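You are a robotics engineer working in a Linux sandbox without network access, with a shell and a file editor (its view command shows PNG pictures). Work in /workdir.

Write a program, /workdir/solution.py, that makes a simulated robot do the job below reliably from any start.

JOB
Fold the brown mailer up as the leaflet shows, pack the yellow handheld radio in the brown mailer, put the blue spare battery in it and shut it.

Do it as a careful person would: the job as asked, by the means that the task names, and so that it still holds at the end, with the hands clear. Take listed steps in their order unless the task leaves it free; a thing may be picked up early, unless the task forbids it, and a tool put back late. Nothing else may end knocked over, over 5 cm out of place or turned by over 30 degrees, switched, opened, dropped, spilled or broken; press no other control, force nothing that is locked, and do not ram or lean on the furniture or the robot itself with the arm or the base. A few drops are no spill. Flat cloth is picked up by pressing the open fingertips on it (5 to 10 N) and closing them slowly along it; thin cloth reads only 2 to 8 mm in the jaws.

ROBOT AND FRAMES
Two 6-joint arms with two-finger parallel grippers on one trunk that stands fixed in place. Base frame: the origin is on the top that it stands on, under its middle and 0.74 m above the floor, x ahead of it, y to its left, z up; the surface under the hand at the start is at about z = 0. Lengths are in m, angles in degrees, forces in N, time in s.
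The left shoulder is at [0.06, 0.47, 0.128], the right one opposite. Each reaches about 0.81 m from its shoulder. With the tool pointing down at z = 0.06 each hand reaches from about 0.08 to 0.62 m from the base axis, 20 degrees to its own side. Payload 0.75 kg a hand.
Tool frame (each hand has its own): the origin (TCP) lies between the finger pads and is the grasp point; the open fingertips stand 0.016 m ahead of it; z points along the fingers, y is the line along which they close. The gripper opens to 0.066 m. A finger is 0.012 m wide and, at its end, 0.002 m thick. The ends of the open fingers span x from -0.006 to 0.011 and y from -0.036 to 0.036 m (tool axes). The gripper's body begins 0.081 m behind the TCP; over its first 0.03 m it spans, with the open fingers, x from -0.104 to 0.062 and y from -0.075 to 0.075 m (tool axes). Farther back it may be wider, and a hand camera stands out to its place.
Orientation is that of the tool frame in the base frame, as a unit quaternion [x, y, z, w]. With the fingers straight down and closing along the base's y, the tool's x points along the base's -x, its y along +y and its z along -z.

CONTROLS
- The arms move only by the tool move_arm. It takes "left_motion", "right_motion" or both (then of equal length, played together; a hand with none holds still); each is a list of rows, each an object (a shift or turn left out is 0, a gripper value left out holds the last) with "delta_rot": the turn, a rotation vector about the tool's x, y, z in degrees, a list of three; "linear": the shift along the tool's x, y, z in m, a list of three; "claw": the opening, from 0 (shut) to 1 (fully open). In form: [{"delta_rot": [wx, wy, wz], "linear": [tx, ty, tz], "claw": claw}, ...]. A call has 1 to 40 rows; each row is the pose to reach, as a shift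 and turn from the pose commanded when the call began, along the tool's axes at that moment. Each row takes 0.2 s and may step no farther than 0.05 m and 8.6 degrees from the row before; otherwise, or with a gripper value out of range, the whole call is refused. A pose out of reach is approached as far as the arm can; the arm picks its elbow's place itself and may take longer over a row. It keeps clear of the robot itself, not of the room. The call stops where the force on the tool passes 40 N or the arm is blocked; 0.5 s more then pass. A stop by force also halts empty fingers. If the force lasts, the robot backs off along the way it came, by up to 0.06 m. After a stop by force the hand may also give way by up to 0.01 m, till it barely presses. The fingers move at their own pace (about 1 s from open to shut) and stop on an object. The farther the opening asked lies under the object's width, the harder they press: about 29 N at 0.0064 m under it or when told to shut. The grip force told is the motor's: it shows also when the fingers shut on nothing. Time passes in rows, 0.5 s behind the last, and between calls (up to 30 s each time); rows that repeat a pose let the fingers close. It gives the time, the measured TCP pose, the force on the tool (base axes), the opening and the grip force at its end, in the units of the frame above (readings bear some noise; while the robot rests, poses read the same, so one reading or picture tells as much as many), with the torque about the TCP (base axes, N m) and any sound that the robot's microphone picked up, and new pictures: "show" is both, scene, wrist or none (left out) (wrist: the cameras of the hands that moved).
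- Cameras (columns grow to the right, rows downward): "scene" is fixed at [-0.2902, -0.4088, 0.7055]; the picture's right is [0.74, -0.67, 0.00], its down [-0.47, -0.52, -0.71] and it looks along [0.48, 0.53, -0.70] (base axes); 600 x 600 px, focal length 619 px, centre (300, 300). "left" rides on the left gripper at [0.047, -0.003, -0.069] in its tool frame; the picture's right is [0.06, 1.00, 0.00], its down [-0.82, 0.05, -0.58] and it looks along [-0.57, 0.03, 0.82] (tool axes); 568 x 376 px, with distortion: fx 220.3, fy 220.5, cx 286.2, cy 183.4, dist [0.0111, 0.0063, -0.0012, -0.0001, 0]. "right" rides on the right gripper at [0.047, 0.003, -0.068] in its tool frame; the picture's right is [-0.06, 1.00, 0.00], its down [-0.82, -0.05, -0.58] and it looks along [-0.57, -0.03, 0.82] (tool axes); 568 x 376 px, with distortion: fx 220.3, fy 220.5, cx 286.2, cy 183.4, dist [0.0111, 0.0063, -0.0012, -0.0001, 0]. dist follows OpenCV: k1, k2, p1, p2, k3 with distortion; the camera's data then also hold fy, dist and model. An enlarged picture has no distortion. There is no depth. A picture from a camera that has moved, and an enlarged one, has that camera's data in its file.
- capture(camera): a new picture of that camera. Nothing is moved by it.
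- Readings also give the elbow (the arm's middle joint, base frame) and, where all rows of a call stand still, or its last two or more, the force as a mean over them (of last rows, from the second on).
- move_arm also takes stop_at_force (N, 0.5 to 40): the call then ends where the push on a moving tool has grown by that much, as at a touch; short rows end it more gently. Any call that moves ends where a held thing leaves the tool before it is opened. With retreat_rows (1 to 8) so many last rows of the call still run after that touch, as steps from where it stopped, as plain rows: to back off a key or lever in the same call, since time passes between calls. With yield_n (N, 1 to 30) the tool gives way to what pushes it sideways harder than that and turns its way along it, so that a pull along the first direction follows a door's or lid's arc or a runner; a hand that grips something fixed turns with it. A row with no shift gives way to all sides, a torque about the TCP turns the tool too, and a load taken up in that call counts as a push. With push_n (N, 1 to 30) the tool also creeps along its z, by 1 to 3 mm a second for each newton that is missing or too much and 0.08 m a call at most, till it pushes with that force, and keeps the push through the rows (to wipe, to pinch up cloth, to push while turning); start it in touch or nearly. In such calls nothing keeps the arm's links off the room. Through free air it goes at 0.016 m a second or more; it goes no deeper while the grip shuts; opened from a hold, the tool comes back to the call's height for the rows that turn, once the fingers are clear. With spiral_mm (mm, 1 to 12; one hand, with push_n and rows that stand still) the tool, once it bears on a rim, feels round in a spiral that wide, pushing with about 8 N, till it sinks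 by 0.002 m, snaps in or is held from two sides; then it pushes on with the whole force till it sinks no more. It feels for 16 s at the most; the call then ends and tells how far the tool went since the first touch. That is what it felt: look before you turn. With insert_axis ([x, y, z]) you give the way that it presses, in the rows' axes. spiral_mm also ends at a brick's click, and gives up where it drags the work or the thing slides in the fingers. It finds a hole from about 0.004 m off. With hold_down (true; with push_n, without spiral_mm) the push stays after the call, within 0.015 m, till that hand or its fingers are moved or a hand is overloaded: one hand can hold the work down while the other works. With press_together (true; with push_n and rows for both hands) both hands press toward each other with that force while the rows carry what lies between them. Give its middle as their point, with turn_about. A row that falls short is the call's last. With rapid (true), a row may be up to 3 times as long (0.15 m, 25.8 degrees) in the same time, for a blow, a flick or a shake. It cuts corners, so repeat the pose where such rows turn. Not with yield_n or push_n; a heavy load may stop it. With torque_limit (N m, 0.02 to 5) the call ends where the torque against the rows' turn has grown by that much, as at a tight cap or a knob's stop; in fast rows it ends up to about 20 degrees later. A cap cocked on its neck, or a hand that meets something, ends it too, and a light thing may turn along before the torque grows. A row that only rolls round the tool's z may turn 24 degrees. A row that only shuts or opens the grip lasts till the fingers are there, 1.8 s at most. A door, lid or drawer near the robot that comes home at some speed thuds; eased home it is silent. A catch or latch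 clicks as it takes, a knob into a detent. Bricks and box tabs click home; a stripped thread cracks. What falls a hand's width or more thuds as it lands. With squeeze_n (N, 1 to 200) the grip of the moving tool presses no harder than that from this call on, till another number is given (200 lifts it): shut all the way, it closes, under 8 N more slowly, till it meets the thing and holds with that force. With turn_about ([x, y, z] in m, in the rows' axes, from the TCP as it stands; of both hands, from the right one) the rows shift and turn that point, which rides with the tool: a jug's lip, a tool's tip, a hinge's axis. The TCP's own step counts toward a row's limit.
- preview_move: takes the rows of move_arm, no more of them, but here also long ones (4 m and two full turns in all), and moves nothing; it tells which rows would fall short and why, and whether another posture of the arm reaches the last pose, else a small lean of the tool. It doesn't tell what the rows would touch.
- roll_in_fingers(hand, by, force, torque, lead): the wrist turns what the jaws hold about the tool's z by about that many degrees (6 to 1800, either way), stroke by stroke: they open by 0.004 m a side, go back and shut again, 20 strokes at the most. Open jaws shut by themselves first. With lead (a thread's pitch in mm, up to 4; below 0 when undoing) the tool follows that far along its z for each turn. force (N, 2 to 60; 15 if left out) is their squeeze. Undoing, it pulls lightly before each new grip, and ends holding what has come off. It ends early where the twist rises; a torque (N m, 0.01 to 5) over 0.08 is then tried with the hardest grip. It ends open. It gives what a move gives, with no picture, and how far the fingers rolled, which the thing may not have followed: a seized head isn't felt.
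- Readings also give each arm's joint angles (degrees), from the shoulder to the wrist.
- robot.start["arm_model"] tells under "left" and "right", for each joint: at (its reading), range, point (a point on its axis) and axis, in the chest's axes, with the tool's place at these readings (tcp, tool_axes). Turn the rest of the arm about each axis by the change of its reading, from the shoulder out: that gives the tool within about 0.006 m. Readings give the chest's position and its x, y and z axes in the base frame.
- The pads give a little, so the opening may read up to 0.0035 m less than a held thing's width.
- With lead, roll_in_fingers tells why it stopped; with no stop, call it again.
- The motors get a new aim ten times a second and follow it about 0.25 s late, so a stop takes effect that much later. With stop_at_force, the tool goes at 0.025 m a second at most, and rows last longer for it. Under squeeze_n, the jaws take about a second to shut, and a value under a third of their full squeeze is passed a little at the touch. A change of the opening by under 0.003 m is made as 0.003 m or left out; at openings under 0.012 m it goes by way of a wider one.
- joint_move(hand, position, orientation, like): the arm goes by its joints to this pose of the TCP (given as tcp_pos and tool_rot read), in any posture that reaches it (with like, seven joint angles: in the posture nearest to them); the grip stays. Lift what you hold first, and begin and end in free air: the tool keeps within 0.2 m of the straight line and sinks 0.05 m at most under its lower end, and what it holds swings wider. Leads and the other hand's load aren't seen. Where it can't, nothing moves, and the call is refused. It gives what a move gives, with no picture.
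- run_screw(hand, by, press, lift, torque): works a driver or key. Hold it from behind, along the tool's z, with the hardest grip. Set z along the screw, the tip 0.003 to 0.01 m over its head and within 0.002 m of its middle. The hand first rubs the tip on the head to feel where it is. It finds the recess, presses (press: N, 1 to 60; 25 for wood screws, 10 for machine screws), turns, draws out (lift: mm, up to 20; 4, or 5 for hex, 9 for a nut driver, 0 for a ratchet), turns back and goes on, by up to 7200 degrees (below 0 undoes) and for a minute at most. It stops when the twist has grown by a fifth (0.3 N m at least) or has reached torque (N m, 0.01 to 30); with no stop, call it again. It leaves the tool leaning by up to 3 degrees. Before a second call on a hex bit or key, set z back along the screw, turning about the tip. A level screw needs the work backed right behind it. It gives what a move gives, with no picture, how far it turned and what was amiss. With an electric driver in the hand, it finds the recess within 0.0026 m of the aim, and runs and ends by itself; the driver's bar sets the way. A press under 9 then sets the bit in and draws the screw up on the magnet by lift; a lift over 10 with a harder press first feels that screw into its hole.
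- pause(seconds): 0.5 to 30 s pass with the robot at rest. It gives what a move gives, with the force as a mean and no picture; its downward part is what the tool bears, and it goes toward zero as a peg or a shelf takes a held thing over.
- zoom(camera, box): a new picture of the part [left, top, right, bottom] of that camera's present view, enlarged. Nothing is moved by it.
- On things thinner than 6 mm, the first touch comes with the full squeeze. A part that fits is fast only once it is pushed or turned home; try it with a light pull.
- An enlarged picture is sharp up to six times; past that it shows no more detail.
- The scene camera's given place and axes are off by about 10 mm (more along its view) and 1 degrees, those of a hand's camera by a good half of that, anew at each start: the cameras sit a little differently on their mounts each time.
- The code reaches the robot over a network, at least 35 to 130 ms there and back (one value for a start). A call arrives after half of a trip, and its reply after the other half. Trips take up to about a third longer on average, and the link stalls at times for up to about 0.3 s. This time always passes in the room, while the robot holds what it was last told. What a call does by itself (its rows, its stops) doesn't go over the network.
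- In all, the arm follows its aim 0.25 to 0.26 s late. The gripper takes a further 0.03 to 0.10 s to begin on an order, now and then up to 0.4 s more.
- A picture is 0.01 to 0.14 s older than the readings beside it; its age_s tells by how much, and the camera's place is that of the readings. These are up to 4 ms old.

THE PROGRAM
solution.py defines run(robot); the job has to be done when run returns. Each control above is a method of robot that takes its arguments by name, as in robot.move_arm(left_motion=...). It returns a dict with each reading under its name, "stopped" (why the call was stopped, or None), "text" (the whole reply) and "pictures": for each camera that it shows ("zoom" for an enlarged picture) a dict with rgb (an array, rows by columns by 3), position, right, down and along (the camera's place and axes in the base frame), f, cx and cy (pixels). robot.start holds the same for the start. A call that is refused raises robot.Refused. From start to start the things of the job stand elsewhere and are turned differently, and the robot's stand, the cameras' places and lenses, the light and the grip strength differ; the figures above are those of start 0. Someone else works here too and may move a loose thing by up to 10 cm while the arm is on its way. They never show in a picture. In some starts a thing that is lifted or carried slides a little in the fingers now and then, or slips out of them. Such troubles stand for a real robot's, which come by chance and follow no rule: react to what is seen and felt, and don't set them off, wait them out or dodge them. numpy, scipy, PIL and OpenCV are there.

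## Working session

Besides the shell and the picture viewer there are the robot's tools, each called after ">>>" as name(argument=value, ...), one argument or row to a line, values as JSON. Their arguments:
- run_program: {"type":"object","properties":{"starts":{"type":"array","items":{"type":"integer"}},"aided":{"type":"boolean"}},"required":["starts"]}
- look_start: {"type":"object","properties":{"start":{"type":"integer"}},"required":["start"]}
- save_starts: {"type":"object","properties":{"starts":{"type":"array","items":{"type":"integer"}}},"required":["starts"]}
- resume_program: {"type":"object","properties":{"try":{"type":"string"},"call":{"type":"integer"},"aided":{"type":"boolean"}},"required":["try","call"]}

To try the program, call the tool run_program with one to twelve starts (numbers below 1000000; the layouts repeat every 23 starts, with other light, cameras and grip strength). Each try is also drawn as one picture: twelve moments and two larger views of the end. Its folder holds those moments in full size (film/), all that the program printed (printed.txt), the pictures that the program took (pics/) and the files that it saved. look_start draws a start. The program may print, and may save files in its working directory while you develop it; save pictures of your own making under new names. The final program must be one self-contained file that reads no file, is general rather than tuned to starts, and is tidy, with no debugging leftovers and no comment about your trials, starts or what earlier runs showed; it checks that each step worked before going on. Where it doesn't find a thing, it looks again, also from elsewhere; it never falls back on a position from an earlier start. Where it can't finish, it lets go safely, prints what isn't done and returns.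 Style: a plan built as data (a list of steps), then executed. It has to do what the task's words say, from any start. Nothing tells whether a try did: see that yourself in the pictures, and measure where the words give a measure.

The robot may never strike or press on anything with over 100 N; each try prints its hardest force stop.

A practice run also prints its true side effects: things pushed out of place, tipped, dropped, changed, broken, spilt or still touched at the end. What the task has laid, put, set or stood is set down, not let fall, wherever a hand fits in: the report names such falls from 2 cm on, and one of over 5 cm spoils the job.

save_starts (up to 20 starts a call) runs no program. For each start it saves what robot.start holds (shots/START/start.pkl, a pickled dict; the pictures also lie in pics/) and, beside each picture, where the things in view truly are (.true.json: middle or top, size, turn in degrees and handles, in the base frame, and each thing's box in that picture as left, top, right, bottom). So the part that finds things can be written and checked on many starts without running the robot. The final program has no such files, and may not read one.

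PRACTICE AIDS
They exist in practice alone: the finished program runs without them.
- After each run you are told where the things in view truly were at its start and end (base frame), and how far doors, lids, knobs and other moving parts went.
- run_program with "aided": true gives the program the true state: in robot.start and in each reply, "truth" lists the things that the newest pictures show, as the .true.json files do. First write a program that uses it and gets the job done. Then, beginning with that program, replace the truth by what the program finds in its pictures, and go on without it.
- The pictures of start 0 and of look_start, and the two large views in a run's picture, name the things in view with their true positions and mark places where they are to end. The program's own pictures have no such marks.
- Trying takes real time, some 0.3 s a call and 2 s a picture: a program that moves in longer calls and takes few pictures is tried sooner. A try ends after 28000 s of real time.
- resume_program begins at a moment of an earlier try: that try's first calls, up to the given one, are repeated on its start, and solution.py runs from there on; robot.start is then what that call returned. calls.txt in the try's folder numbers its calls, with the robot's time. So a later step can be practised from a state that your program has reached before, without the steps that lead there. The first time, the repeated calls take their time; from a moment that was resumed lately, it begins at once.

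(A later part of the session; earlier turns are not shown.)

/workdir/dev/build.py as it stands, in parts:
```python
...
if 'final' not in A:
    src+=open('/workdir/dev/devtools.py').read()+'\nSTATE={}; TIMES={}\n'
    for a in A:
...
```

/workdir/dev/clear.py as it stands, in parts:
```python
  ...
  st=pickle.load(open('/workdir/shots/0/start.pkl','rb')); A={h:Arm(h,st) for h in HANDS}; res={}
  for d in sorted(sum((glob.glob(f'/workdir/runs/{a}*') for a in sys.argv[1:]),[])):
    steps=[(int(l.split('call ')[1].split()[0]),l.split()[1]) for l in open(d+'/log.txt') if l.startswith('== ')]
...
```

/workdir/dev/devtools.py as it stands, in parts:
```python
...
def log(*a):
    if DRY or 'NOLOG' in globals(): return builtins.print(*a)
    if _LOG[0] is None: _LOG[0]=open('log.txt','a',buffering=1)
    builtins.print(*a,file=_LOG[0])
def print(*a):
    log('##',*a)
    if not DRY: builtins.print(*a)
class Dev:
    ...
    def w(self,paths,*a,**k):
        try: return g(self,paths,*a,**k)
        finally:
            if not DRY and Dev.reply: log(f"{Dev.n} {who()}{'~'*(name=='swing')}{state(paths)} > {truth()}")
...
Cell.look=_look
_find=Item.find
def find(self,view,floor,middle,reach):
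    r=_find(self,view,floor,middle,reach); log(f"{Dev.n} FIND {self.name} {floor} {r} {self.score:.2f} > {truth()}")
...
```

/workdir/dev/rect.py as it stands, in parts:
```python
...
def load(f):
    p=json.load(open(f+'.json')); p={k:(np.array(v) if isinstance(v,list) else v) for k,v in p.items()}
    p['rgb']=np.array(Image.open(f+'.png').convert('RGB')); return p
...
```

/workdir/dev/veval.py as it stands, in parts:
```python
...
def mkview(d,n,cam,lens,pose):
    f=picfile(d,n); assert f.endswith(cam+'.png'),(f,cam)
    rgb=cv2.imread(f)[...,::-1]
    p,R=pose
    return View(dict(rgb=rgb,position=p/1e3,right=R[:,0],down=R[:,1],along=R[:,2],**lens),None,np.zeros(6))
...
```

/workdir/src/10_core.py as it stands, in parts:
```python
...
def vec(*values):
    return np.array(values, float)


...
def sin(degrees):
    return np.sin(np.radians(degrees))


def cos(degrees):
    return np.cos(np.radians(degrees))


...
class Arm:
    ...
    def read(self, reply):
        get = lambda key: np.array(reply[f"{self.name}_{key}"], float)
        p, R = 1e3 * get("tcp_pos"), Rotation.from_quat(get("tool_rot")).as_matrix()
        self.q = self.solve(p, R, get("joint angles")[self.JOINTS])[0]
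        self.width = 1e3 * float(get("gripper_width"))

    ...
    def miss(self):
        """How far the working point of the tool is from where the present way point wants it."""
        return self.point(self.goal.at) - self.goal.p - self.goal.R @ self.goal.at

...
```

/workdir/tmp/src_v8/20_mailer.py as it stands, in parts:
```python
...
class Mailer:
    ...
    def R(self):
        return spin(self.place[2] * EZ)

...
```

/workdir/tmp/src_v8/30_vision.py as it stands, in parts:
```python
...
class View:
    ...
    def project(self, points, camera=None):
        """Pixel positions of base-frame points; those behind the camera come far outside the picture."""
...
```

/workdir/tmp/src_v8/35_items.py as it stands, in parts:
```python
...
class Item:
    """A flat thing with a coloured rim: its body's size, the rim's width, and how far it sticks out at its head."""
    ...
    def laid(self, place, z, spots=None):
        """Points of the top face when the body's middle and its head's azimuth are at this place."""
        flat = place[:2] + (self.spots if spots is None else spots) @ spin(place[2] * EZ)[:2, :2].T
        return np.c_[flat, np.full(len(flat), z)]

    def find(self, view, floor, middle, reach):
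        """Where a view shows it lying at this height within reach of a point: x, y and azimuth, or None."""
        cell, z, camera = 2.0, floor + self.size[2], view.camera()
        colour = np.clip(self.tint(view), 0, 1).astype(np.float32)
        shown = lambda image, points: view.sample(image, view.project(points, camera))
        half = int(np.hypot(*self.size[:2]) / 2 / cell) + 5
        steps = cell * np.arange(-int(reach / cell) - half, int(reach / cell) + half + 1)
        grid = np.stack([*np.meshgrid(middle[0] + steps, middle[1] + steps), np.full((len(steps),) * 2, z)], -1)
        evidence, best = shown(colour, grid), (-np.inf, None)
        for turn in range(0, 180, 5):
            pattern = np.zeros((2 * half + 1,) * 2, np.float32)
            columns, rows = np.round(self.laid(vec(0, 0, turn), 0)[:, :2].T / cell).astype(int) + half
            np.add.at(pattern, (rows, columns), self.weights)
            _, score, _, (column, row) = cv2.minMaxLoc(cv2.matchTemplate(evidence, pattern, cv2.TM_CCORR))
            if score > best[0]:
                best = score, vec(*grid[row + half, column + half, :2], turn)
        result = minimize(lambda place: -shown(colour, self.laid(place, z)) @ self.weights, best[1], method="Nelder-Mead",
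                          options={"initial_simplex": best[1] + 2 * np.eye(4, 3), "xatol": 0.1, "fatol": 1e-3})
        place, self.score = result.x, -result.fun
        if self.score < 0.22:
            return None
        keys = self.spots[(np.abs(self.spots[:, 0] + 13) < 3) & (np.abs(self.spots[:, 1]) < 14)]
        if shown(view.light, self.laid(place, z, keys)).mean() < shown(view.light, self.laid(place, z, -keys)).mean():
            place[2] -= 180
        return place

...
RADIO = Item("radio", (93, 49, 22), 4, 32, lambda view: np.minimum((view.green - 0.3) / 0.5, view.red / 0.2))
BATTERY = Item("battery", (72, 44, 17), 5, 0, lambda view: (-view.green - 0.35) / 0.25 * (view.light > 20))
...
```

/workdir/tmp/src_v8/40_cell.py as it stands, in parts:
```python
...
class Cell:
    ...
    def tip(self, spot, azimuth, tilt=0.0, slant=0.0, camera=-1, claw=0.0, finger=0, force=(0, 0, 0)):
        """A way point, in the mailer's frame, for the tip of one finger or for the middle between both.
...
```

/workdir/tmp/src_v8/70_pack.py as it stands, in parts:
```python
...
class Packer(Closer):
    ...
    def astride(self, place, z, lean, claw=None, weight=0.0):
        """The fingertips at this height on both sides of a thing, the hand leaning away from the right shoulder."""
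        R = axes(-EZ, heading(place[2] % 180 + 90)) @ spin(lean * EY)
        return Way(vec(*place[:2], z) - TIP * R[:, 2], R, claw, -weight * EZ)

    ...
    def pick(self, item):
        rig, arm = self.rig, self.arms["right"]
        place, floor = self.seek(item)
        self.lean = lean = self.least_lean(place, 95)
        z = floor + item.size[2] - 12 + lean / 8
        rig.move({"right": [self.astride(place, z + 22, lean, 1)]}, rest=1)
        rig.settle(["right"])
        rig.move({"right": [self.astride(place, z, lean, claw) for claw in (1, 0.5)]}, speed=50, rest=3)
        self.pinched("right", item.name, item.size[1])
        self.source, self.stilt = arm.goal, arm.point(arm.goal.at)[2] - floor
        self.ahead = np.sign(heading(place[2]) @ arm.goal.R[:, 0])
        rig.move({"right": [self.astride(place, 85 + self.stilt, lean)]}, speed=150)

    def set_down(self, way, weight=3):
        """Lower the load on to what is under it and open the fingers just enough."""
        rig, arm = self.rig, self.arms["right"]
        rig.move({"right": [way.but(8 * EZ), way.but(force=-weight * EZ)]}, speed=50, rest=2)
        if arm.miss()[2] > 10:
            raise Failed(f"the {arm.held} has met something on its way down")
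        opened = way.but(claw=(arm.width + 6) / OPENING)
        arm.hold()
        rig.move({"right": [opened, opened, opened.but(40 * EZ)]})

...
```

```bash
cd /workdir && cat > /tmp/slides.py <<'EOF'
import glob,re,numpy as np
for f in sorted(glob.glob('/workdir/runs/0[5-8]*/log.txt')):
    T={}; out=[]; prev=None
    for l in open(f):
        for k,v in re.findall(r'(mai|rad|bat)\[([-\d,]+)\]',l): T[k]=np.array(v.split(','),float)
        if l.startswith('== 19'): it='rad'
        if l.startswith('== 20'): it='bat'
        m=re.match(r'\d+ (pick<pack|pack|set_down<pack) r\[([-\d,]+)\]e\[([-\d,]+)\]F\[([-\d,]+)\]w(\d+)',l)
        if m and 'mai' in T and 'rad' in T and 'bat' in T and int(m[5]) in range(40,51):
            try: x=T[it]
            except NameError: continue
            a=np.radians(T['mai'][3]); R=np.array([[np.cos(a),np.sin(a),0],[-np.sin(a),np.cos(a),0],[0,0,1]])
            loc=R@(x[:3]-T['mai'][:3]*[1,1,0]); tip=np.array(m[2].split(','),float)
            out.append((it,m[1][:4],loc.round().astype(int).tolist(),int(loc[2]-tip[2]),int(x[4])))
    if out: print(f.split('/')[-2],' | '.join(f"{a[0]}{b[0]} {c if b[0]=='s' else ''} dz{d} t{e}" for a,b,c,d,e in out if not(b[0]=='s' and c[2]>40 or d<-20)))
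EOF
python3 /tmp/slides.py | cut -c1-260
```

```text
060_start12 rp  dz3 t0 | rp  dz4 t0 | rp  dz0 t0 | rs [-4, 0, 14] dz0 t0 | bp  dz6 t0 | bp  dz5 t0 | bp  dz2 t0 | bs [1, 14, 33] dz2 t0
060_start16 rp  dz2 t0 | rp  dz2 t0 | rp  dz0 t0 | rs [-3, 3, 14] dz0 t0 | bp  dz2 t0 | bp  dz3 t0 | bp  dz2 t1 | bs [3, 20, 33] dz1 t0
060_start17 rp  dz2 t0 | rp  dz2 t0 | rp  dz2 t0 | rs [-3, 2, 14] dz2 t0 | bp  dz6 t0 | bp  dz6 t1 | bp  dz5 t1 | bs [1, 20, 33] dz5 t0
060_start19 rp  dz3 t0 | rp  dz2 t1 | rp  dz2 t0 | rs [-1, 3, 14] dz2 t0 | bp  dz6 t0 | bp  dz5 t0 | bp  dz4 t1 | bs [-2, 20, 33] dz4 t0
060_start23 rp  dz1 t0 | rp  dz1 t0 | rp  dz0 t0 | rs [1, -3, 14] dz1 t0 | bp  dz6 t0 | bp  dz6 t0 | bp  dz5 t0 | bs [2, 10, 33] dz5 t0
060_start4 rp  dz2 t0 | rp  dz2 t0 | rp  dz0 t0 | rs [-1, 3, 14] dz0 t0 | bp  dz3 t0 | bp  dz4 t0 | bp  dz2 t1 | bs [-1, 21, 34] dz3 t1
064_start13 rp  dz0 t0 | rp  dz0 t0 | rp  dz-1 t1 | rs [0, -2, 14] dz-1 t0 | bp  dz3 t0 | bp  dz3 t0 | bp  dz4 t0 | bp  dz4 t1 | bs [-1, 14, 33] dz3 t0
064_start2 rp  dz3 t0 | rp  dz3 t0 | rp  dz2 t0 | rs [-1, -1, 14] dz2 t0 | bp  dz4 t0 | bp  dz3 t0 | bp  dz3 t1 | bs [-1, 19, 33] dz2 t0
064_start5 rp  dz1 t0 | rp  dz2 t0 | rp  dz1 t1 | rs [-1, 1, 14] dz1 t0 | bp  dz4 t0 | bp  dz3 t0 | bp  dz3 t0 | bs [3, 16, 33] dz2 t0
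064_start6 rp  dz2 t0 | rp  dz2 t0 | rp  dz2 t0 | rs [-3, 2, 14] dz2 t0 | bp  dz5 t0 | bp  dz5 t0 | bp  dz4 t0 | bs [0, 18, 34] dz5 t1
071_start102 rp  dz4 t0 | rp  dz3 t0 | rp  dz2 t1 | rs [-2, 0, 14] dz2 t0 | bp  dz6 t0 | bp  dz6 t0 | bp  dz5 t0 | bs [1, 18, 34] dz5 t0
071_start46 rp  dz0 t0 | rp  dz0 t0 | rp  dz0 t0 | rs [2, -5, 14] dz0 t0 | bp  dz5 t0 | bp  dz5 t0 | bp  dz5 t1 | bs [2, 11, 33] dz4 t0
071_start47 rp  dz2 t0 | rp  dz2 t0 | rp  dz1 t0 | rs [-1, 0, 14] dz1 t0 | bp  dz4 t0 | bp  dz5 t0 | bp  dz5 t0 | bp  dz3 t0 | bs [-1, 17, 33] dz3 t0
071_start49 rp  dz1 t0 | rp  dz1 t0 | rp  dz0 t0 | rs [-2, 0, 14] dz1 t0 | bp  dz4 t0 | bp  dz4 t0 | bp  dz4 t0 | bs [-2, 20, 33] dz3 t0
071_start50 rp  dz2 t0 | rp  dz2 t0 | rp  dz0 t1 | rs [-3, 1, 14] dz0 t1 | bp  dz5 t0 | bp  dz5 t0 | bp  dz4 t1 | bs [-1, 19, 34] dz5 t1
071_start53 rp  dz2 t0 | rp  dz1 t0 | rp  dz-4 t2 | rs [0, 0, 14] dz-4 t0 | bp  dz5 t0 | bp  dz3 t0 | bp  dz3 t0 | bs [2, 16, 33] dz3 t0
072_start60 rp  dz0 t0 | rp  dz0 t0 | rp  dz-1 t0 | rs [3, -1, 14] dz-1 t0 | bp  dz2 t0 | bp  dz1 t0 | bp  dz1 t0 | bs [3, 13, 34] dz2 t1
072_start64 rp  dz2 t0 | rp  dz2 t0 | rp  dz2 t0 | rs [0, -2, 14] dz2 t0 | bp  dz4 t0 | bp  dz4 t0 | bp  dz4 t0 | bs [0, 13, 34] dz5 t0
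072_start67 rp  dz2 t0 | rp  dz1 t0 | rp  dz3 t1 | rs [-4, -1, 14] dz3 t0 | bp  dz4 t0 | bp  dz4 t0 | bp  dz4 t1 | bs [0, 18, 34] dz4 t1
072_start68 rp  dz2 t0 | rp  dz2 t0 | rp  dz0 t0 | rs [-2, -2, 14] dz0 t0 | bp  dz5 t0 | bp  dz5 t0 | bp  dz2 t0 | bs [0, 13, 33] dz2 t0
075_start48 rp  dz1 t0 | rp  dz0 t0 | rp  dz0 t0 | rs [-1, 0, 14] dz-1 t1 | bp  dz6 t0 | bp  dz5 t0 | bp  dz4 t0 | bs [1, 17, 33] dz3 t0
075_start51 rp  dz3 t0 | rp  dz3 t0 | rp  dz2 t0 | rs [0, -3, 14] dz2 t0 | bp  dz4 t0 | bp  dz5 t0 | bp  dz-1 t2 | bs [2, 11, 33] dz-1 t0
075_start52 rp  dz3 t0 | rp  dz2 t0 | rp  dz2 t0 | rs [-1, 0, 14] dz3 t0 | bp  dz5 t0 | bp  dz5 t0 | bp  dz4 t1 | bs [-4, 18, 33] dz4 t0
075_start54 rp  dz3 t0 | rp  dz3 t0 | rp  dz2 t0 | rs [1, -1, 14] dz2 t0 | bp  dz5 t0 | bp  dz5 t0 | bp  dz4 t0 | bs [0, 15, 33] dz3 t0
075_start58 rp  dz2 t0 | rp  dz2 t0 | rp  dz-7 t0 | rs [-2, -2, 14] dz-7 t0 | bp  dz4 t0 | bp  dz5 t0 | bp  dz2 t1 | bs [2, 12, 33] dz2 t0
075_start59 rp  dz2 t0 | rp  dz2 t0 | rp  dz1 t1 | rs [-1, 1, 14] dz1 t0 | bp  dz4 t0 | bp  dz4 t0 | bp  dz4 t0 | bp  dz4 t1 | bs [-1, 19, 33] dz3 t0
082_start62 rp  dz1 t0 | rp  dz0 t0 | rp  dz0 t1 | rs [-1, 3, 14] dz0 t0 | bp  dz6 t0 | bp  dz4 t0 | bp  dz4 t1 | bs [1, 20, 34] dz5 t1
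082_start63 rp  dz4 t0 | rp  dz4 t0 | rp  dz3 t1 | rs [-2, 3, 14] dz2 t0 | bp  dz5 t0 | bp  dz-7 t0 | bp  dz3 t0 | bp  dz3 t0 | bp  dz2 t0 | bs [-3, 21, 34] dz2 t1
082_start65 rp  dz1 t0 | rp  dz2 t0 | rp  dz-4 t4 | rs [-2, 1, 14] dz-5 t0 | bp  dz2 t0 | bp  dz2 t0 | bp  dz1 t1 | bs [1, 18, 34] dz1 t0
082_start71 rp  dz2 t0 | rp  dz1 t0 | rp  dz0 t0 | rs [-1, 0, 14] dz0 t0 | bp  dz4 t0 | bp  dz3 t0 | bp  dz3 t1 | bs [1, 15, 33] dz2 t0
082_start77 rp  dz1 t0 | rp  dz1 t0 | rp  dz0 t0 | rs [-2, 2, 14] dz0 t0 | bp  dz5 t0 | bp  dz5 t0 | bp  dz2 t0 | bs [2, 19, 34] dz2 t0
```

```bash
cd /workdir && for r in 071_start53 075_start58 082_start65 075_start51; do echo $r; sed -n '/== 19 /,/== 21 /p' runs/$r/log.txt | grep "pick<\|^[0-9]* pack r\|set_down" | cut -c1-150; done
```

```text
071_start53
335 pick<pack r[-204,-74,43]e[1,0,1]F[2,1,2]w66 > 
338 pick<pack r[-204,-75,19]e[0,-2,-1]F[0,0,2]w50 > 
339 pick<pack r[-207,-74,93]e[-2,-1,-2]F[0,0,-5]w50 > rad[203,-232,94,-73,0]
340 pack r[-2,15,78]e[-2,-1,-3]F[-7,-1,-3]w50 > rad[200,-2,74,-21,2]
342 set_down<pack r[2,14,18]e[2,-2,6]F[1,0,14]w50 > rad[202,2,14,-21,0]
343 set_down<pack r[1,15,56]e[1,-1,4]F[0,-1,-2]w56 > mai[201,0,2,70,0] rad[201,0,14,-20,0]
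354 pick<pack r[-271,2,37]e[-1,0,0]F[1,-1,2]w66 > 
356 pick<pack r[-269,4,14]e[1,1,-1]F[1,1,3]w43 > 
357 pick<pack r[-272,3,89]e[-2,1,-1]F[0,0,-4]w43 > bat[103,-253,92,-81,0]
358 pack r[-1,17,75]e[-1,1,-1]F[-7,-1,-2]w43 > bat[185,5,78,-21,0]
361 set_down<pack r[1,17,30]e[1,0,1]F[2,1,11]w43 > bat[187,7,33,-21,0]
362 set_down<pack r[0,16,67]e[0,0,-3]F[0,-1,-2]w50 > 
075_start58
362 pick<pack r[-245,-62,42]e[0,-3,0]F[0,-1,1]w66 > 
365 pick<pack r[-244,-58,19]e[0,1,-1]F[0,-1,2]w49 > 
366 pick<pack r[-242,-57,94]e[2,2,0]F[1,0,-4]w49 > rad[168,-259,96,-79,0]
367 pack r[0,22,81]e[0,6,0]F[-6,-1,-2]w49 > rad[189,6,74,-20,0]
370 set_down<pack r[1,15,21]e[1,-1,9]F[-2,1,15]w49 > rad[196,3,14,-20,0]
371 set_down<pack r[2,14,55]e[2,-2,3]F[1,1,-2]w55 > mai[193,3,2,70,0]
382 pick<pack r[-300,21,38]e[0,-1,0]F[-3,-2,1]w66 > 
383 pick<pack r[-301,21,15]e[0,-1,-2]F[0,-2,2]w43 > 
384 pick<pack r[-301,21,88]e[-1,-1,-1]F[1,-1,-2]w43 > bat[69,-271,93,-86,0]
385 pack r[0,15,75]e[0,1,-2]F[-6,-1,-1]w43 > bat[179,9,77,-21,1]
388 set_down<pack r[1,13,31]e[1,-1,2]F[1,0,10]w43 > bat[182,9,33,-21,0]
389 set_down<pack r[1,11,73]e[1,-3,3]F[0,0,-2]w49 > 
082_start65
345 pick<pack r[-219,-55,42]e[0,0,0]F[1,1,2]w66 > 
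346 pick<pack r[-219,-56,20]e[0,-1,0]F[-1,-1,2]w49 > 
347 pick<pack r[-220,-56,92]e[-1,-1,-2]F[0,0,-4]w49 > rad[172,-236,94,-79,0]
348 pack r[0,16,80]e[0,0,-1]F[-5,0,-2]w49 > rad[196,3,76,-22,4]
350 set_down<pack r[0,15,19]e[0,-1,6]F[-2,1,12]w49 > rad[196,2,14,-22,0]
351 set_down<pack r[-2,15,52]e[-2,-1,0]F[0,0,-2]w54 > mai[197,1,2,68,0] rad[196,0,14,-22,0]
362 pick<pack r[-281,27,37]e[-1,2,0]F[0,1,2]w66 > 
365 pick<pack r[-280,23,16]e[0,-2,1]F[1,0,2]w43 > bat[73,-245,18,-86,0]
366 pick<pack r[-280,23,92]e[0,-2,1]F[0,0,-4]w43 > bat[73,-245,94,-86,0]
367 pack r[0,14,78]e[0,-2,0]F[-7,0,-1]w43 > bat[182,8,79,-22,1]
370 set_down<pack r[1,15,33]e[1,0,1]F[0,1,8]w43 > bat[181,9,34,-22,0]
371 set_down<pack r[-1,15,74]e[-1,-1,3]F[1,-1,-2]w49 > 
075_start51
339 pick<pack r[-227,-58,44]e[0,-1,2]F[0,-1,2]w66 > 
341 pick<pack r[-227,-56,18]e[0,1,-2]F[3,0,2]w49 > 
342 pick<pack r[-227,-56,91]e[1,1,-2]F[-1,1,-5]w49 > rad[174,-246,94,-89,0]
343 pack r[2,17,78]e[2,1,-2]F[-4,1,-2]w49 > rad[202,6,80,-20,0]
346 set_down<pack r[-2,16,12]e[-2,0,1]F[2,1,11]w49 > rad[201,2,14,-21,0]
347 set_down<pack r[-1,16,54]e[-1,0,3]F[0,0,-2]w56 > 
358 pick<pack r[-269,35,37]e[1,1,0]F[1,0,2]w66 > 
359 pick<pack r[-271,36,14]e[-1,2,-1]F[1,0,2]w43 > bat[72,-238,18,-96,0]
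360 pick<pack r[-270,36,87]e[0,2,-1]F[-1,0,-4]w43 > bat[72,-237,92,-96,0]
361 pack r[1,10,74]e[1,-2,-2]F[-7,-1,-1]w43 > bat[191,9,73,-20,2]
364 set_down<pack r[0,13,34]e[0,1,5]F[-3,0,9]w43 > bat[188,9,33,-20,0]
365 set_down<pack r[0,14,71]e[0,2,2]F[0,0,-2]w49 > 
```

```bash
cd /workdir && for k in "radio 10.0" "radio 3.0" "battery 10.0" "battery 25.0" "battery 0.0" "radio 0.0"; do echo -n "$k: "; cat runs/0[678]*/log.txt | grep "FIND $k" | grep -v None | sed 's/.*\] \([0-9.]*\) >.*/\1/' | sort -n | awk '{a[NR]=$1} END{print NR, a[1],a[2],a[3],a[4],a[5],"med",a[int(NR/2)+1],"max",a[NR]}'; done; grep "FIND.*None" runs/0[678]*/log.txt | cut -c1-100 | head -30
```

```text
radio 10.0: 186 0.27 0.27 0.27 0.27 0.27 med 0.43 max 0.57
radio 3.0: 31 0.43 0.44 0.44 0.47 0.47 med 0.48 max 0.54
battery 10.0: 230 0.23 0.23 0.34 0.34 0.34 med 0.41 max 0.55
battery 25.0: 35 0.26 0.26 0.26 0.26 0.28 med 0.31 max 0.34
battery 0.0: 0      med  max 
radio 0.0: 0      med  max 
runs/064_start13/log.txt:375 FIND battery 25.0 None -0.00 > 
runs/071_start47/log.txt:367 FIND battery 25.0 None -0.00 > 
runs/075_start59/log.txt:370 FIND battery 25.0 None -0.00 > 
runs/082_start63/log.txt:376 FIND battery 25.0 None -0.00 > 
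runs/085_start62/log.txt:388 FIND battery 10.0 None 0.03 > 
runs/085_start62/log.txt:390 FIND battery 10.0 None 0.06 > 
runs/085_start62/log.txt:392 FIND battery 10.0 None 0.14 > 
runs/085_start62/log.txt:394 FIND battery 10.0 None -0.00 > 
runs/085_start62/log.txt:396 FIND battery 10.0 None -0.00 > 
runs/085_start62/log.txt:413 FIND battery 10.0 None 0.03 > 
runs/085_start62/log.txt:415 FIND battery 10.0 None 0.06 > 
runs/085_start62/log.txt:417 FIND battery 10.0 None 0.13 > 
runs/085_start62/log.txt:419 FIND battery 10.0 None -0.00 > 
runs/085_start62/log.txt:421 FIND battery 10.0 None -0.00 > 
runs/085_start62/log.txt:438 FIND battery 10.0 None 0.03 > 
runs/085_start62/log.txt:440 FIND battery 10.0 None 0.05 > 
runs/085_start62/log.txt:442 FIND battery 10.0 None 0.13 > 
runs/085_start62/log.txt:444 FIND battery 10.0 None -0.00 > 
runs/085_start62/log.txt:446 FIND battery 10.0 None -0.00 > 
runs/085_start62/log.txt:463 FIND battery 10.0 None 0.03 > 
runs/085_start62/log.txt:465 FIND battery 10.0 None 0.06 > 
runs/085_start62/log.txt:467 FIND battery 10.0 None 0.14 > 
runs/085_start62/log.txt:469 FIND battery 10.0 None -0.00 > 
runs/085_start62/log.txt:471 FIND battery 10.0 None -0.00 > 
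```

```bash
cd /workdir && cat dev/vshow.py; sed -n 1,200p dev/veval.py | head -60; cat src/30_vision.py; grep "FIND battery 10.0.* 0.23" runs/0[678]*/log.txt
```

```text
"""vshow.py run call [name=angle ...]: evidence and model of one look"""
import sys
sys.argv,A=sys.argv[:1],sys.argv[1:]
exec(open('/workdir/dev/veval.py').read().split("if __name__")[0].replace('class A:','class AA:').replace('h:A()','h:AA()'))
d='/workdir/runs/'+A[0]; L=[l for l in pickle.load(open(d+'/looks.pkl','rb')) if l['n']==int(A[1])][0]
c=replay(d,L); m=c.mailer; print(m.place,dict(zip(NAMES,m.folds.round())))
for a in A[2:]:
    k,v=a.split('='); m[k.replace('_',' ')]=float(v)
rows=[]
for cam,v in c.V.items():
    im=v.rgb.copy(); ev=(im*0.35).astype(np.uint8); ev[v.card]=(200,120,0); ev[v.table]=(0,110,0)
    px=v.project(m.corners())
    for o in np.split(px,np.flatnonzero(np.diff(CORNER_OWNERS))+1):
        for x in (im,ev): cv2.polylines(x,[np.round(o).astype(np.int32)],True,(255,255,255),1)
    if cam=='scene':
        cx,cy=v.project(m.at(0,0,30)).astype(int); x0=np.clip(cx-142,0,316); y0=np.clip(cy-94,0,412)
        im,ev=(cv2.resize(x[y0:y0+188,x0:x0+284],(568,376)) for x in (im,ev))
    rows.append(np.hstack([im,ev]))
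cv2.imwrite('/workdir/tmp/v.png',np.vstack(rows)[...,::-1])
"""veval.py [-all] [-p=dx,dy,dt] runs... : replay the looks of runs with the present sources; lists the bad ones"""
import sys,glob,pickle,time,os
exec(''.join(open(f).read() for f in sorted(glob.glob('/workdir/src/[0-8]*.py'))))
np.set_printoptions(precision=0,suppress=True,linewidth=200)
TN={'front':'front wall','back':'back wall','lid':'lid','tuck':'tuck flap'}
for h in HANDS: TN.update({f'{h} front ear':f'{h} front ear',f'{h} back ear':f'{h} back ear',f'{h} wing':f'{h} lid wing',f'{h} outer':f'{h} outer wall',f'{h} spine':f'{h} wall top',f'{h} inner':f'{h} inner wall'})
_P={}
def picfile(d,n):
    if d not in _P:
        C=[int(l.split()[0]) for l in open(d+'/calls.txt') if 'capture' in l]; F=sorted(glob.glob(d+'/pics/*.png'),key=lambda f:int(f.split('/')[-1].split('_')[0]))
        _P[d]=dict(zip(C[::-1],F[::-1]))
    return _P[d][n]
def mkview(d,n,cam,lens,pose):
    f=picfile(d,n); assert f.endswith(cam+'.png'),(f,cam)
    rgb=cv2.imread(f)[...,::-1]
    p,R=pose
    return View(dict(rgb=rgb,position=p/1e3,right=R[:,0],down=R[:,1],along=R[:,2],**lens),None,np.zeros(6))
class A: held=None
def replay(d,L,shift=0):
    c=object.__new__(Packer); c.mailer=m=Mailer(); m.place[:],m.folds[:]=L['was']; m.place+=shift; c.fast=set(L['fast'])
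    V={cam:mkview(d,n,cam,lens,pose) for n,cam,lens,pose in L['views']}
    c.arms={h:A() for h in HANDS}
    for h in HANDS:
        if h not in V: c.arms[h].held=L.get('held',{}).get(h,'x')
    c.view=lambda k:V[k]; c.V=V; c.err=None
    try: c.look(*L['panels'],also=())
    except Failed as e: c.err=e
    return c
def one(job):
    d,shift=job; out=[]; LL=[L for L in pickle.load(open(d+'/looks.pkl','rb')) if L['who']!='find']; offs=[]
    for L in LL:
        t=time.time(); c=replay(d,L,shift); m=c.mailer; T=L['truth']; b=T['brown mailer']
        off=m.place-vec(1e3*b['centre'][0],1e3*b['centre'][1],b['yaw']+90); off[2]=(off[2]+180)%360-180
        fe={n:m[n]-T[TN[n]]['now'] for n in NAMES[1:] if TN[n] in T and (n in L['panels'] or abs(m[n]-T[TN[n]]['now'])>14)}
        E=[Edges(v,m,3) for v in c.V.values()]
        out.append((d,L['n'],L['who'],off,fe,[(e.agreeing().sum(),e.expected) for e in E],c.err,time.time()-t))
    return out
if __name__=='__main__':
    from multiprocessing import Pool
    shift=next((vec(*map(float,a[3:].split(','))) for a in sys.argv if a.startswith('-p=')),0)
    D=[d for p in sys.argv[1:] if p[0]!='-' for d in sorted(glob.glob(f'/workdir/runs/{p}*')) if os.path.exists(d+'/looks.pkl')]
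    n=bad=0; tt=0
    for out in Pool(2).map(one,[(d,shift) for d in D],1):
        if not out: continue
        o0=np.median([o[3] for o in out[:5]],0)
        for d,k,who,off,fe,q,err,t in out:
            e=off-o0; big={short:round(v) for short,v in fe.items() if abs(v)>(22 if 'spine' in short or 'inner' in short else 9)}; isbad=np.hypot(*e[:2])>8 or abs(e[2])>3 or big or err
            n+=1; bad+=bool(isbad); tt+=t
            if isbad or '-all' in sys.argv: print(d[14:],k,who[:22],e,big,'/'.join(f'{a}:{b}' for a,b in q),err or '')
    print(bad,'bad of',n,'mean time',round(tt/n,2))


# ---------------------------------------------------------------- pictures

class View:
    """A picture, the calibrated place of its camera, and its colours relative to the green table top."""

    def __init__(self, picture, arm=None, mount=None):
        self.rgb = np.asarray(picture["rgb"])
        self.lens = {key: picture[key] for key in ("f", "fy", "cx", "cy", "dist") if key in picture}
        self.arm, self.mount = arm, arm.mount if arm else mount
        self.p = 1e3 * np.array(picture["position"], float)
        self.R = Rotation.from_matrix(np.c_[picture["right"], picture["down"], picture["along"]]).as_matrix()
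        if arm:
            self.q = arm.q.copy()
            p, R = arm.chain(self.q)[:2]
            self.p, self.R = R.T @ (self.p - p), R.T @ self.R
        smooth = cv2.GaussianBlur(self.rgb.astype(np.float32), (0, 0), 0.7) + 3
        self.light = smooth.mean(2)
        red, green = np.log(smooth[..., 0] / smooth[..., 1]), np.log(smooth[..., 1] / smooth[..., 2])
        top = (red < -0.06) & (green > 0) & (green - red > 0.2) & (self.light > 35)
        cast = (np.median(red[top]), np.median(green[top])) if top.sum() > 1000 else (-0.18, 0.15)
        self.red, self.green = red - cast[0], green - cast[1]
        self.table = (self.red < 0.1) & (np.abs(self.green) < 0.13) & (self.light > 22)
        self.card = (self.red > 0.25) & (self.red < 0.6) & (self.green > 0.04) & (self.green < 0.42) & (self.light > 25)
        self.brown = smooth[..., 0] * np.exp(-cast[0] - 0.18) - 0.5 * (smooth[..., 1] + smooth[..., 2])

    def camera(self):
        p, R = self.p + self.R @ self.mount[:3], self.R @ spin(self.mount[3:])
        if self.arm:
            tcp, tool = self.arm.chain(self.q + self.arm.zero)[:2]
            p, R = tcp + tool @ p, tool @ R
        return p, R

    def project(self, points, camera=None):
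        """Pixel positions of base-frame points; those behind the camera come far outside the picture."""
        p, R = camera or self.camera()
        local = (points - p) @ R
        depth = np.maximum(local[..., 2], 1.0)
        x, y = local[..., 0] / depth, local[..., 1] / depth
        k1, k2, p1, p2, k3 = self.lens.get("dist", np.zeros(5))
        r2 = np.minimum(x * x + y * y, 4)
        gain = 1 + r2 * (k1 + r2 * (k2 + r2 * k3))
        x, y = x * gain + 2 * p1 * x * y + p2 * (r2 + 2 * x * x), y * gain + p1 * (r2 + 2 * y * y) + 2 * p2 * x * y
        pixels = np.stack([self.lens["cx"] + self.lens["f"] * x,
                           self.lens["cy"] + self.lens.get("fy", self.lens["f"]) * y], -1)
        return np.where(local[..., 2:] > 20, pixels, -1e4)

    def holds(self, pixels, margin=0):
        height, width = self.light.shape
        return (pixels > margin).all(-1) & (pixels[..., 0] < width - margin) & (pixels[..., 1] < height - margin)

    @staticmethod
    def sample(image, pixels):
        return map_coordinates(image.astype(np.float32), [pixels[..., 1] - 0.5, pixels[..., 0] - 0.5], order=1)


class Edges:
    """The mailer's edges that a view should show against the table, and where it does show them."""

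    def __init__(self, view, mailer, reach):
        self.view, self.mailer = view, mailer
        camera = view.camera()
        turns, shifts = (part[EDGE_OWNERS] for part in mailer.frames())
        placed = lambda flat: np.einsum("nij,nj->ni", turns, flat) + shifts
        rays = camera[0] - placed(EDGE_POINTS)
        facing = np.einsum("ni,ni->n", turns[:, :, 2], rays) / np.linalg.norm(rays, axis=1)
        flat = EDGE_POINTS + np.sign(facing)[:, None] * EZ * CARD / 2
        pixels = view.project(placed(flat), camera)
        outward = view.project(placed(flat + EDGE_NORMALS), camera) - pixels
        normals = view.project(placed(flat + np.cross(EDGE_NORMALS, EZ)), camera) - pixels
        normals = normals[:, ::-1] * (1, -1) / (np.linalg.norm(normals, axis=1, keepdims=True) + 1e-9)
        scale = (normals * outward).sum(1)
        normals *= np.sign(scale)[:, None]
        keep = np.flatnonzero(view.holds(pixels, 5) & (np.abs(facing) > 0.15))
        meets = lambda mm: mailer.range_along(camera[0], placed(flat + mm * EDGE_NORMALS)[keep] - camera[0])
        keep = keep[(meets(-0.5) > 0.99) & np.isinf(meets(3.5))]
        narrow = np.isfinite(meets(9))
        if reach > 8:
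            keep, narrow = keep[~narrow], narrow[~narrow]
        self.expected = len(keep)
        shift, found = self.search(pixels[keep], normals[keep], reach, narrow)
        keep = keep[found]
        self.flat, self.owners, self.normals = flat[keep], EDGE_OWNERS[keep], normals[keep]
        self.seen = pixels[keep] + shift[found, None] * self.normals

    def search(self, pixels, normals, reach, narrow):
        """Along each normal, the nearest good step from card to something else."""
        steps = np.arange(-reach - 10, reach + 10.01, 0.5)
        lines = pixels[:, None] + steps[None, :, None] * normals[:, None]
        total = lambda image: np.pad(np.cumsum(self.view.sample(image, lines), 1), ((0, 0), (1, 0)))
        card, table, brown = total(self.view.card), total(self.view.table), self.view.sample(self.view.brown, lines)
        k = np.arange(20, len(steps) - 20)
        drop = (brown[:, k - 1] - brown[:, k + 1]) * self.view.holds(lines[:, k], 3)
        on_card = (card[:, k - 2] - card[:, k - 10]) / 8 > 0.7
        on_table = ((table[:, k + 20] - table[:, k + 3]) / 17 > 0.35) | (narrow[:, None] & (drop > 3))
        score = drop * on_card * on_table * (1 - 0.5 * np.abs(steps[k]) / reach)
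        rows, best = np.arange(len(pixels)), score.argmax(1)
        found = (score[rows, best] > 1) & (best > 0) & (best < len(k) - 1)
        best = np.clip(best, 1, len(k) - 2)
        a, b, c = drop[rows, best - 1], drop[rows, best], drop[rows, best + 1]
        return steps[k][best] + 0.5 * np.clip(0.5 * (a - c) / (a - 2 * b + c - 1e-6), -1, 1), found

    def misfit(self, frames=None):
        turns, shifts = frames or self.mailer.frames()
        points = np.einsum("nij,nj->ni", turns[self.owners], self.flat) + shifts[self.owners]
        return ((self.view.project(points) - self.seen) * self.normals).sum(1)

    def agreeing(self):
        return np.abs(self.misfit()) < 1.5


def fit(views, mailer, unknowns, reaches, centres=None):
    """Adjust the unknowns, given as (array, index, spread), till the mailer's edges lie where the views show them."""
    get = lambda: np.array([array[index] for array, index, _ in unknowns])
    spread = np.array([s for _, _, s in unknowns], float)
    centres = get() if centres is None else centres

    def misfit(values):
        for (array, index, _), value in zip(unknowns, values):
            array[index] = value
        frames = mailer.frames()
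        return np.concatenate([e.misfit(frames) for e in edges])

    for reach in reaches:
        edges = [Edges(view, mailer, reach) for view in views]
        values = get()
        base = misfit(values)
        J = np.array([(misfit(values + 0.01 * e) - base) / 0.01 for e in np.eye(len(values))]).T
        step = np.zeros(len(values))
        for _ in range(5):
            weight = 1 / (1 + ((base + J @ step) / (0.15 * reach)) ** 2) / (0.4 * reach) ** 2
            information = J.T @ (J * weight[:, None]) + np.diag(spread ** -2)
            step = -np.linalg.solve(information, J.T @ (weight * base) + (values - centres) / spread ** 2)
        misfit(values + step)
    return edges


def agreement(edges):
    """The share of the expected edge points that were found in their places."""
    return sum(each.agreeing().sum() for each in edges) / max(1, sum(each.expected for each in edges))


def loose(array, spreads):
    return [(array, index, spread) for index, spread in enumerate(spreads)]


class Outline:
    """How much more card than table (mm2) the views show where the mailer is taken to be."""

    def __init__(self, views, mailer):
        self.mailer, self.layers = mailer, []
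        for view in views:
            p, R = view.camera()
            evidence = cv2.resize((1.0 * view.card - view.table).astype(np.float32), None, fx=0.5, fy=0.5, interpolation=cv2.INTER_AREA)
            area = (2 * np.linalg.norm(mailer.at(0, 0, 0) - p) / view.lens["f"]) ** 2
            self.layers.append((view, p, R, area * evidence))
        self.best = self.score()

    def score(self):
        corners, total = self.mailer.corners(), 0.0
        for view, p, R, evidence in self.layers:
            ahead = np.maximum(0, 21 - (corners - p) @ R[:, 2])
            pixels = np.round(8 * view.project(corners + ahead[:, None] * R[:, 2], (p, R)) - 8).astype(np.int32)
            mask = np.zeros(evidence.shape, np.uint8)
            for outline in np.split(pixels, np.flatnonzero(np.diff(CORNER_OWNERS)) + 1):
                cv2.fillPoly(mask, [outline], 1, shift=4)
            total += evidence[mask > 0].sum()
        return total

    def try_steps(self, array, steps, gain):
        """Take the best of these changes to the mailer's place or folds, if it gains enough."""
        before, scores = array.copy(), []
        for step in steps:
            array[:] = before + step
            scores.append(self.score())
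        better = max(scores) > self.best + gain
        array[:] = before + better * steps[np.argmax(scores)]
        self.best = max(scores) if better else self.best
        return better

    def search(self, panels):
        """Move the mailer and bend these panels as far as the views plainly ask for it. Tells whether they do."""
        mailer, first = self.mailer, self.best
        for _ in range(8):
            moved = False
            for size in (40, 20, 10, 5):
                moved |= self.try_steps(mailer.place, size * np.r_[np.diag((1, 1, 0.4)), -np.diag((1, 1, 0.4))], 1000)
            for name in panels:
                bend = 1.0 * (np.array(NAMES) == name)
                ways = [bend - along * (np.array(NAMES) == "lid") for along in range(3 if name == "back" else 1)]
                angles = np.arange(-70, 91, 8) if name == "lid" else np.arange(0, 121, 8)
                steps = [way * (angle - mailer[name]) for way in ways for angle in angles]
                moved |= self.try_steps(mailer.folds, steps, 1200 if name == "lid" else 600)
            if not moved:
                break
        return self.best > first

    def roam(self, panels):
        """The same, from the best of many places far around."""
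        self.try_steps(self.mailer.place, (np.indices((7, 7, 9)).reshape(3, -1).T - (3, 3, 4)) * (40, 40, 18), 1000)
        self.search(panels)


def search_blank(views, turns):
    """The place at which the flat blank best covers the card that the views show."""
    cell, half = 4.0, 85
    grid = np.stack([*np.meshgrid(np.arange(-400, 800, cell), np.arange(-500, 700, cell)), np.full((300, 300), CARD)], -1)
    evidence = np.zeros(grid.shape[:2], np.float32)
    for view in views:
        evidence += view.sample(1.0 * view.card - view.table, view.project(grid))
    best = (-np.inf, None)
    for turn in turns:
        shape = np.zeros((2 * half + 1, 2 * half + 1), np.uint8)
        for panel in PANELS.values():
            corners = np.array(panel[3]) @ spin(turn * EZ)[:2, :2].T / cell + half
            cv2.fillPoly(shape, [np.round(16 * corners).astype(np.int32)], 1, shift=4)
        pattern = 2 * shape.astype(np.float32) - cv2.dilate(shape, np.ones((11, 11), np.uint8))
        _, score, _, (column, row) = cv2.minMaxLoc(cv2.matchTemplate(evidence, pattern, cv2.TM_CCORR))
        if score > best[0]:
            best = score, vec(*grid[row + half, column + half, :2], turn)
    return best[1]
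runs/072_start68/log.txt:349 FIND battery 10.0 [ 230. -320.  -17.] 0.23 > 
runs/072_start68/log.txt:349 FIND battery 10.0 [ 230. -320.  -17.] 0.23 > 
```

```bash
cd /workdir && sed -n '/== 20 /,/== 21 /p' runs/072_start68/log.txt | cut -c1-150 | head -22; cat > dev/ieval.py <<'EOF'
"""ieval.py runs...: scores of the item finder where the item is and is not"""
import sys
sys.argv,A_=sys.argv[:1],sys.argv[1:]
exec(open('/workdir/dev/veval.py').read().split("if __name__")[0])
tiles=[]; neg={'radio':[],'battery':[]}
for d in sorted(sum((glob.glob(f'/workdir/runs/{a}*') for a in A_),[])):
    if not os.path.exists(d+'/looks.pkl'): continue
    seen=set()
    for L in pickle.load(open(d+'/looks.pkl','rb')):
        if L['who']!='find' or L['n'] in seen: continue
        seen.add(L['n']); name,floor,middle,reach=L['args']; v=mkview(d,*L['views'][0])
        if name=='battery' and floor==10 and reach==190:
            RADIO.find(v,10,vec(130,-300,0),130); neg['radio'].append(round(RADIO.score,2))
        if name=='radio' and floor==3:
            BATTERY.find(v,25,middle,70); neg['battery'].append(round(BATTERY.score,2))
        if name=='battery' and floor==25 and L['now'] is not None:
            BATTERY.find(v,floor,middle,reach); px=v.project(BATTERY.laid(L['now'],42)); x,y=px.mean(0).astype(int)
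            t=(255*np.clip(BATTERY.tint(v),0,1)).astype(np.uint8)
            crop=lambda im:cv2.resize(im[y-50:y+50,x-60:x+60],(240,200))
            tile=np.vstack([crop(v.rgb),cv2.cvtColor(crop(t),cv2.COLOR_GRAY2RGB)]).copy(); cv2.putText(tile,f'{BATTERY.score:.2f}',(2,15),0,.5,(255,255,0)); tiles.append((BATTERY.score,tile))
print({k:sorted(v)[-6:] for k,v in neg.items()})
tiles.sort(key=lambda t:t[0]); cv2.imwrite('/workdir/tmp/v.png',np.hstack([t for _,t in tiles[:3]+tiles[-1:]])[...,::-1])
EOF
python3 dev/ieval.py 071 072 075 082
```

```text
== 20 put the spare battery in call 346 t 543 > 
347 pack~ l[380,61,207]e[0,0,3]F[0,0,0]w66 > 
348 sight<seek~ r[-244,-36,230]e[0,2,0]F[4,1,1]w66 > 
349 FIND battery 10.0 [ 230. -320.  -17.] 0.23 > 
349 FIND battery 10.0 [ 230. -320.  -17.] 0.23 > 
350 sight<seek~ r[-292,-140,131]e[0,0,1]F[3,-2,2]w66 > 
351 FIND battery 10.0 [ 231. -320.  -18.] 0.41 > 
351 FIND battery 10.0 [ 231. -320.  -18.] 0.41 > 
352 sight<seek~ r[-291,-140,65]e[0,1,0]F[1,-1,2]w66 > 
353 FIND battery 10.0 [ 231. -320.  -17.] 0.40 > 
353 FIND battery 10.0 [ 231. -320.  -17.] 0.39 > 
354 pick<pack r[-291,-140,37]e[0,1,0]F[0,0,1]w66 > 
355 pick<pack r[-291,-141,14]e[0,1,-1]F[2,-1,1]w43 > 
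356 pick<pack r[-292,-141,89]e[-1,1,0]F[0,0,-3]w43 > bat[237,-322,94,-18,0]
357 pack r[0,15,75]e[0,0,-2]F[-6,-1,-1]w43 > bat[188,5,77,-21,0]
359 set_down<pack r[-1,14,31]e[-1,-1,2]F[-3,1,10]w43 > bat[189,4,33,-21,0]
360 set_down<pack r[-1,13,70]e[-1,-2,1]F[0,1,-2]w50 > bat[188,2,34,-20,0] rad[201,-4,14,-20,0]
361 packed r[-16,-2,117]e[-1,-2,2]F[-1,0,-3]w66 > 
362 FIND battery 25.0 [186.   2. -20.] 0.33 > 
363 packed r[-109,-2,131]e[1,-2,1]F[5,0,0]w66 > 
== 21 bring the lid over call 363 t 567 > 
{'radio': [np.float64(0.01), np.float64(0.01), np.float64(0.02), np.float64(0.02), np.float64(0.02), np.float64(0.02)], 'battery': [np.float64(-0.0), np.float64(-0.0), np.float64(-0.0), np.float64(-0.0), np.float64(-0.0), np.float64(-0.0)]}
```

View /workdir/tmp/v.png

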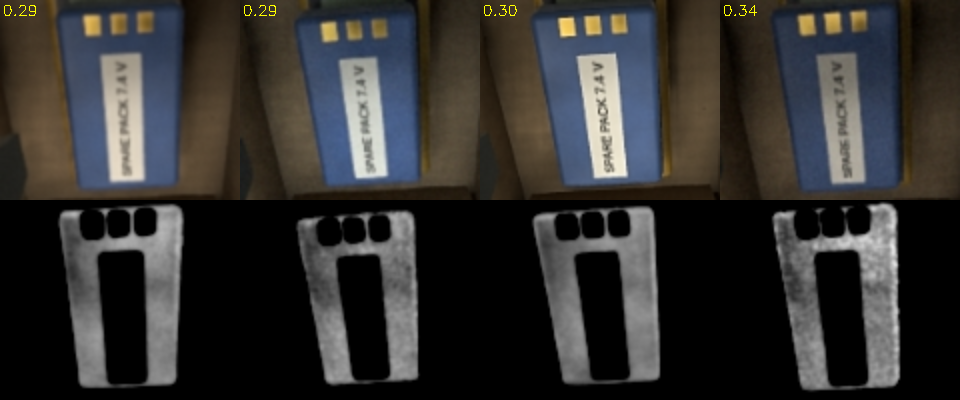

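```bash
cd /workdir && python3 - <<'EOF'
import re
p='/workdir/src/70_pack.py'; s=open(p).read()
s=s.replace("z = floor + item.size[2] - 12 + lean / 8","z = floor + max(4, item.size[2] - 15.5) + lean / 8")
s=s.replace("self.astride(place, z + 22, lean, 1)","self.astride(place, floor + item.size[2] + 10, lean, 1)")
s=s.replace("if arm.miss()[2] > 10:","if arm.miss()[2] > 18:")
open(p,'w').write(s)
p='/workdir/src/35_items.py'; s=open(p).read()
s=s.replace("""        place, self.score = result.x, -result.fun
        if self.score < 0.22:
""","""        place, score = result.x, -result.fun
        if score < 0.16:
""")
open(p,'w').write(s)
p='/workdir/dev/devtools.py'; s=open(p).read()
s=s.replace("_find=Item.find\n","_find=Item.find; _min=minimize\ndef minimize(*a,**k):\n    r=_min(*a,**k); Item.score=-r.fun; return r\n")
open(p,'w').write(s)
EOF
grep -n "score" src/35_items.py; python3 dev/build.py runs/082_start65/ck_19.pkl
```

```text
34:            _, score, _, (column, row) = cv2.minMaxLoc(cv2.matchTemplate(evidence, pattern, cv2.TM_CCORR))
35:            if score > best[0]:
36:                best = score, vec(*grid[row + half, column + half, :2], turn)
39:        place, score = result.x, -result.fun
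40:        if score < 0.16:
resume: try 082_start65 call 337
```

>>> resume_program(
  try="082_start65",
  call=337,
  aided=true,
)

```text
start 65: the program ran to its end; ended at 621 s after 62 calls; force stops 0; side effects: none; picture: runs/086_start65/film.png
truly, at the start (base frame, m): brown mailer middle [0.095, 0.177, 0.002], turned -119.0 degrees; yellow handheld radio middle [0.171, -0.235, 0.021], turned -79.0 degrees; brown mailer inside top [0.098, 0.175, 0.003], turned -119.0 degrees; blue spare battery middle [0.07, -0.245, 0.019], turned -86.0 degrees; brown mailer left lid wing middle [0.295, 0.183, 0.002], turned to 0.0 degrees (shut 90.0, open 0.0); brown mailer tuck flap middle [0.315, 0.054, 0.002], turned to -0.0 degrees (shut 90.0, open 0.0); brown mailer lid middle [0.245, 0.093, 0.002], turned to -0.0 degrees (shut 90.0, open 0.0); mailer leaflet middle [0.546, 0.195, 0.133], turned -85.0 degrees; brown mailer right lid wing middle [0.194, 0.003, 0.002], turned to 0.0 degrees (shut 90.0, open 0.0); brown mailer left back ear middle [0.223, 0.232, 0.002], turned to 0.0 degrees (shut 90.0, open 0.0); brown mailer back wall middle [0.17, 0.135, 0.002], turned to -0.0 degrees (shut 90.0, open 0.0); brown mailer right back ear middle [0.115, 0.038, 0.002], turned to 0.0 degrees (shut 90.0, open 0.0); brown mailer left outer wall middle [0.155, 0.285, 0.002], turned to -0.0 degrees (shut 90.0, open 0.0); brown mailer left wall top middle [0.173, 0.316, 0.002], turned to 0.0 degrees (shut 90.0, open 0.0); black job board middle [0.115, -0.239, 0.012], turned -82.0 degrees; brown mailer left inner wall middle [0.19, 0.347, 0.002], turned to 0.0 degrees (shut 90.0, open 0.0)
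truly, at the end (base frame, m): brown mailer middle [0.195, -0.003, 0.002], turned -22.0 degrees; duster middle [0.352, 0.551, 0.018], its own corners [[0.282, 0.526, 0.001], [0.23, 0.578, 0.007], [0.5, 0.556, 0.001], [0.378, 0.436, 0.001]], 28% lying open; black job board middle [0.115, -0.239, 0.012], turned -82.0 degrees; mailer leaflet middle [0.546, 0.195, 0.133], turned -85.0 degrees; brown mailer right wall top middle [0.277, -0.036, 0.067], turned to 85.1 degrees (shut 90.0, open 0.0); brown mailer back wall middle [0.216, 0.047, 0.034], turned to 91.0 degrees (shut 90.0, open 0.0); brown mailer front wall middle [0.175, -0.053, 0.034], turned to 89.3 degrees (shut 90.0, open 0.0); brown mailer right outer wall middle [0.28, -0.037, 0.034], turned to 89.6 degrees (shut 90.0, open 0.0); brown mailer right inner wall middle [0.273, -0.034, 0.035], turned to 94.2 degrees (shut 90.0, open 0.0); brown mailer left wall top middle [0.114, 0.03, 0.067], turned to 90.6 degrees (shut 90.0, open 0.0); brown mailer lid middle [0.196, -0.002, 0.064], turned to 91.5 degrees (shut 90.0, open 0.0); brown mailer left lid wing middle [0.124, 0.028, 0.04], turned to 94.8 degrees (shut 90.0, open 0.0); brown mailer left outer wall middle [0.111, 0.032, 0.034], turned to 89.6 degrees (shut 90.0, open 0.0)
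truly, parts that move: brown mailer left lid wing turns from 90 (shut) to 0 (open) degrees: 0 at the start, 0 to 166.3 on the way, 94.8 at the end; brown mailer tuck flap turns from 90 (shut) to 0 (open) degrees: -0 at the start, -0 to 110.2 on the way, 88.1 at the end; brown mailer lid turns from 90 (shut) to 0 (open) degrees: -0 at the start, -97.1 to 91.5 on the way, 91.5 at the end; brown mailer right lid wing turns from 90 (shut) to 0 (open) degrees: 0 at the start, 0 to 163.3 on the way, 92.9 at the end; brown mailer left back ear turns from 90 (shut) to 0 (open) degrees: 0 at the start, -6.7 to 148.4 on the way, 89.5 at the end; brown mailer back wall turns from 90 (shut) to 0 (open) degrees: -0 at the start, -0.1 to 139.4 on the way, 91 at the end; brown mailer right back ear turns from 90 (shut) to 0 (open) degrees: 0 at the start, -6.7 to 146.1 on the way, 89.5 at the end; brown mailer left outer wall turns from 90 (shut) to 0 (open) degrees: -0 at the start, -0 to 90.4 on the way, 89.6 at the end
LEFT 0
```

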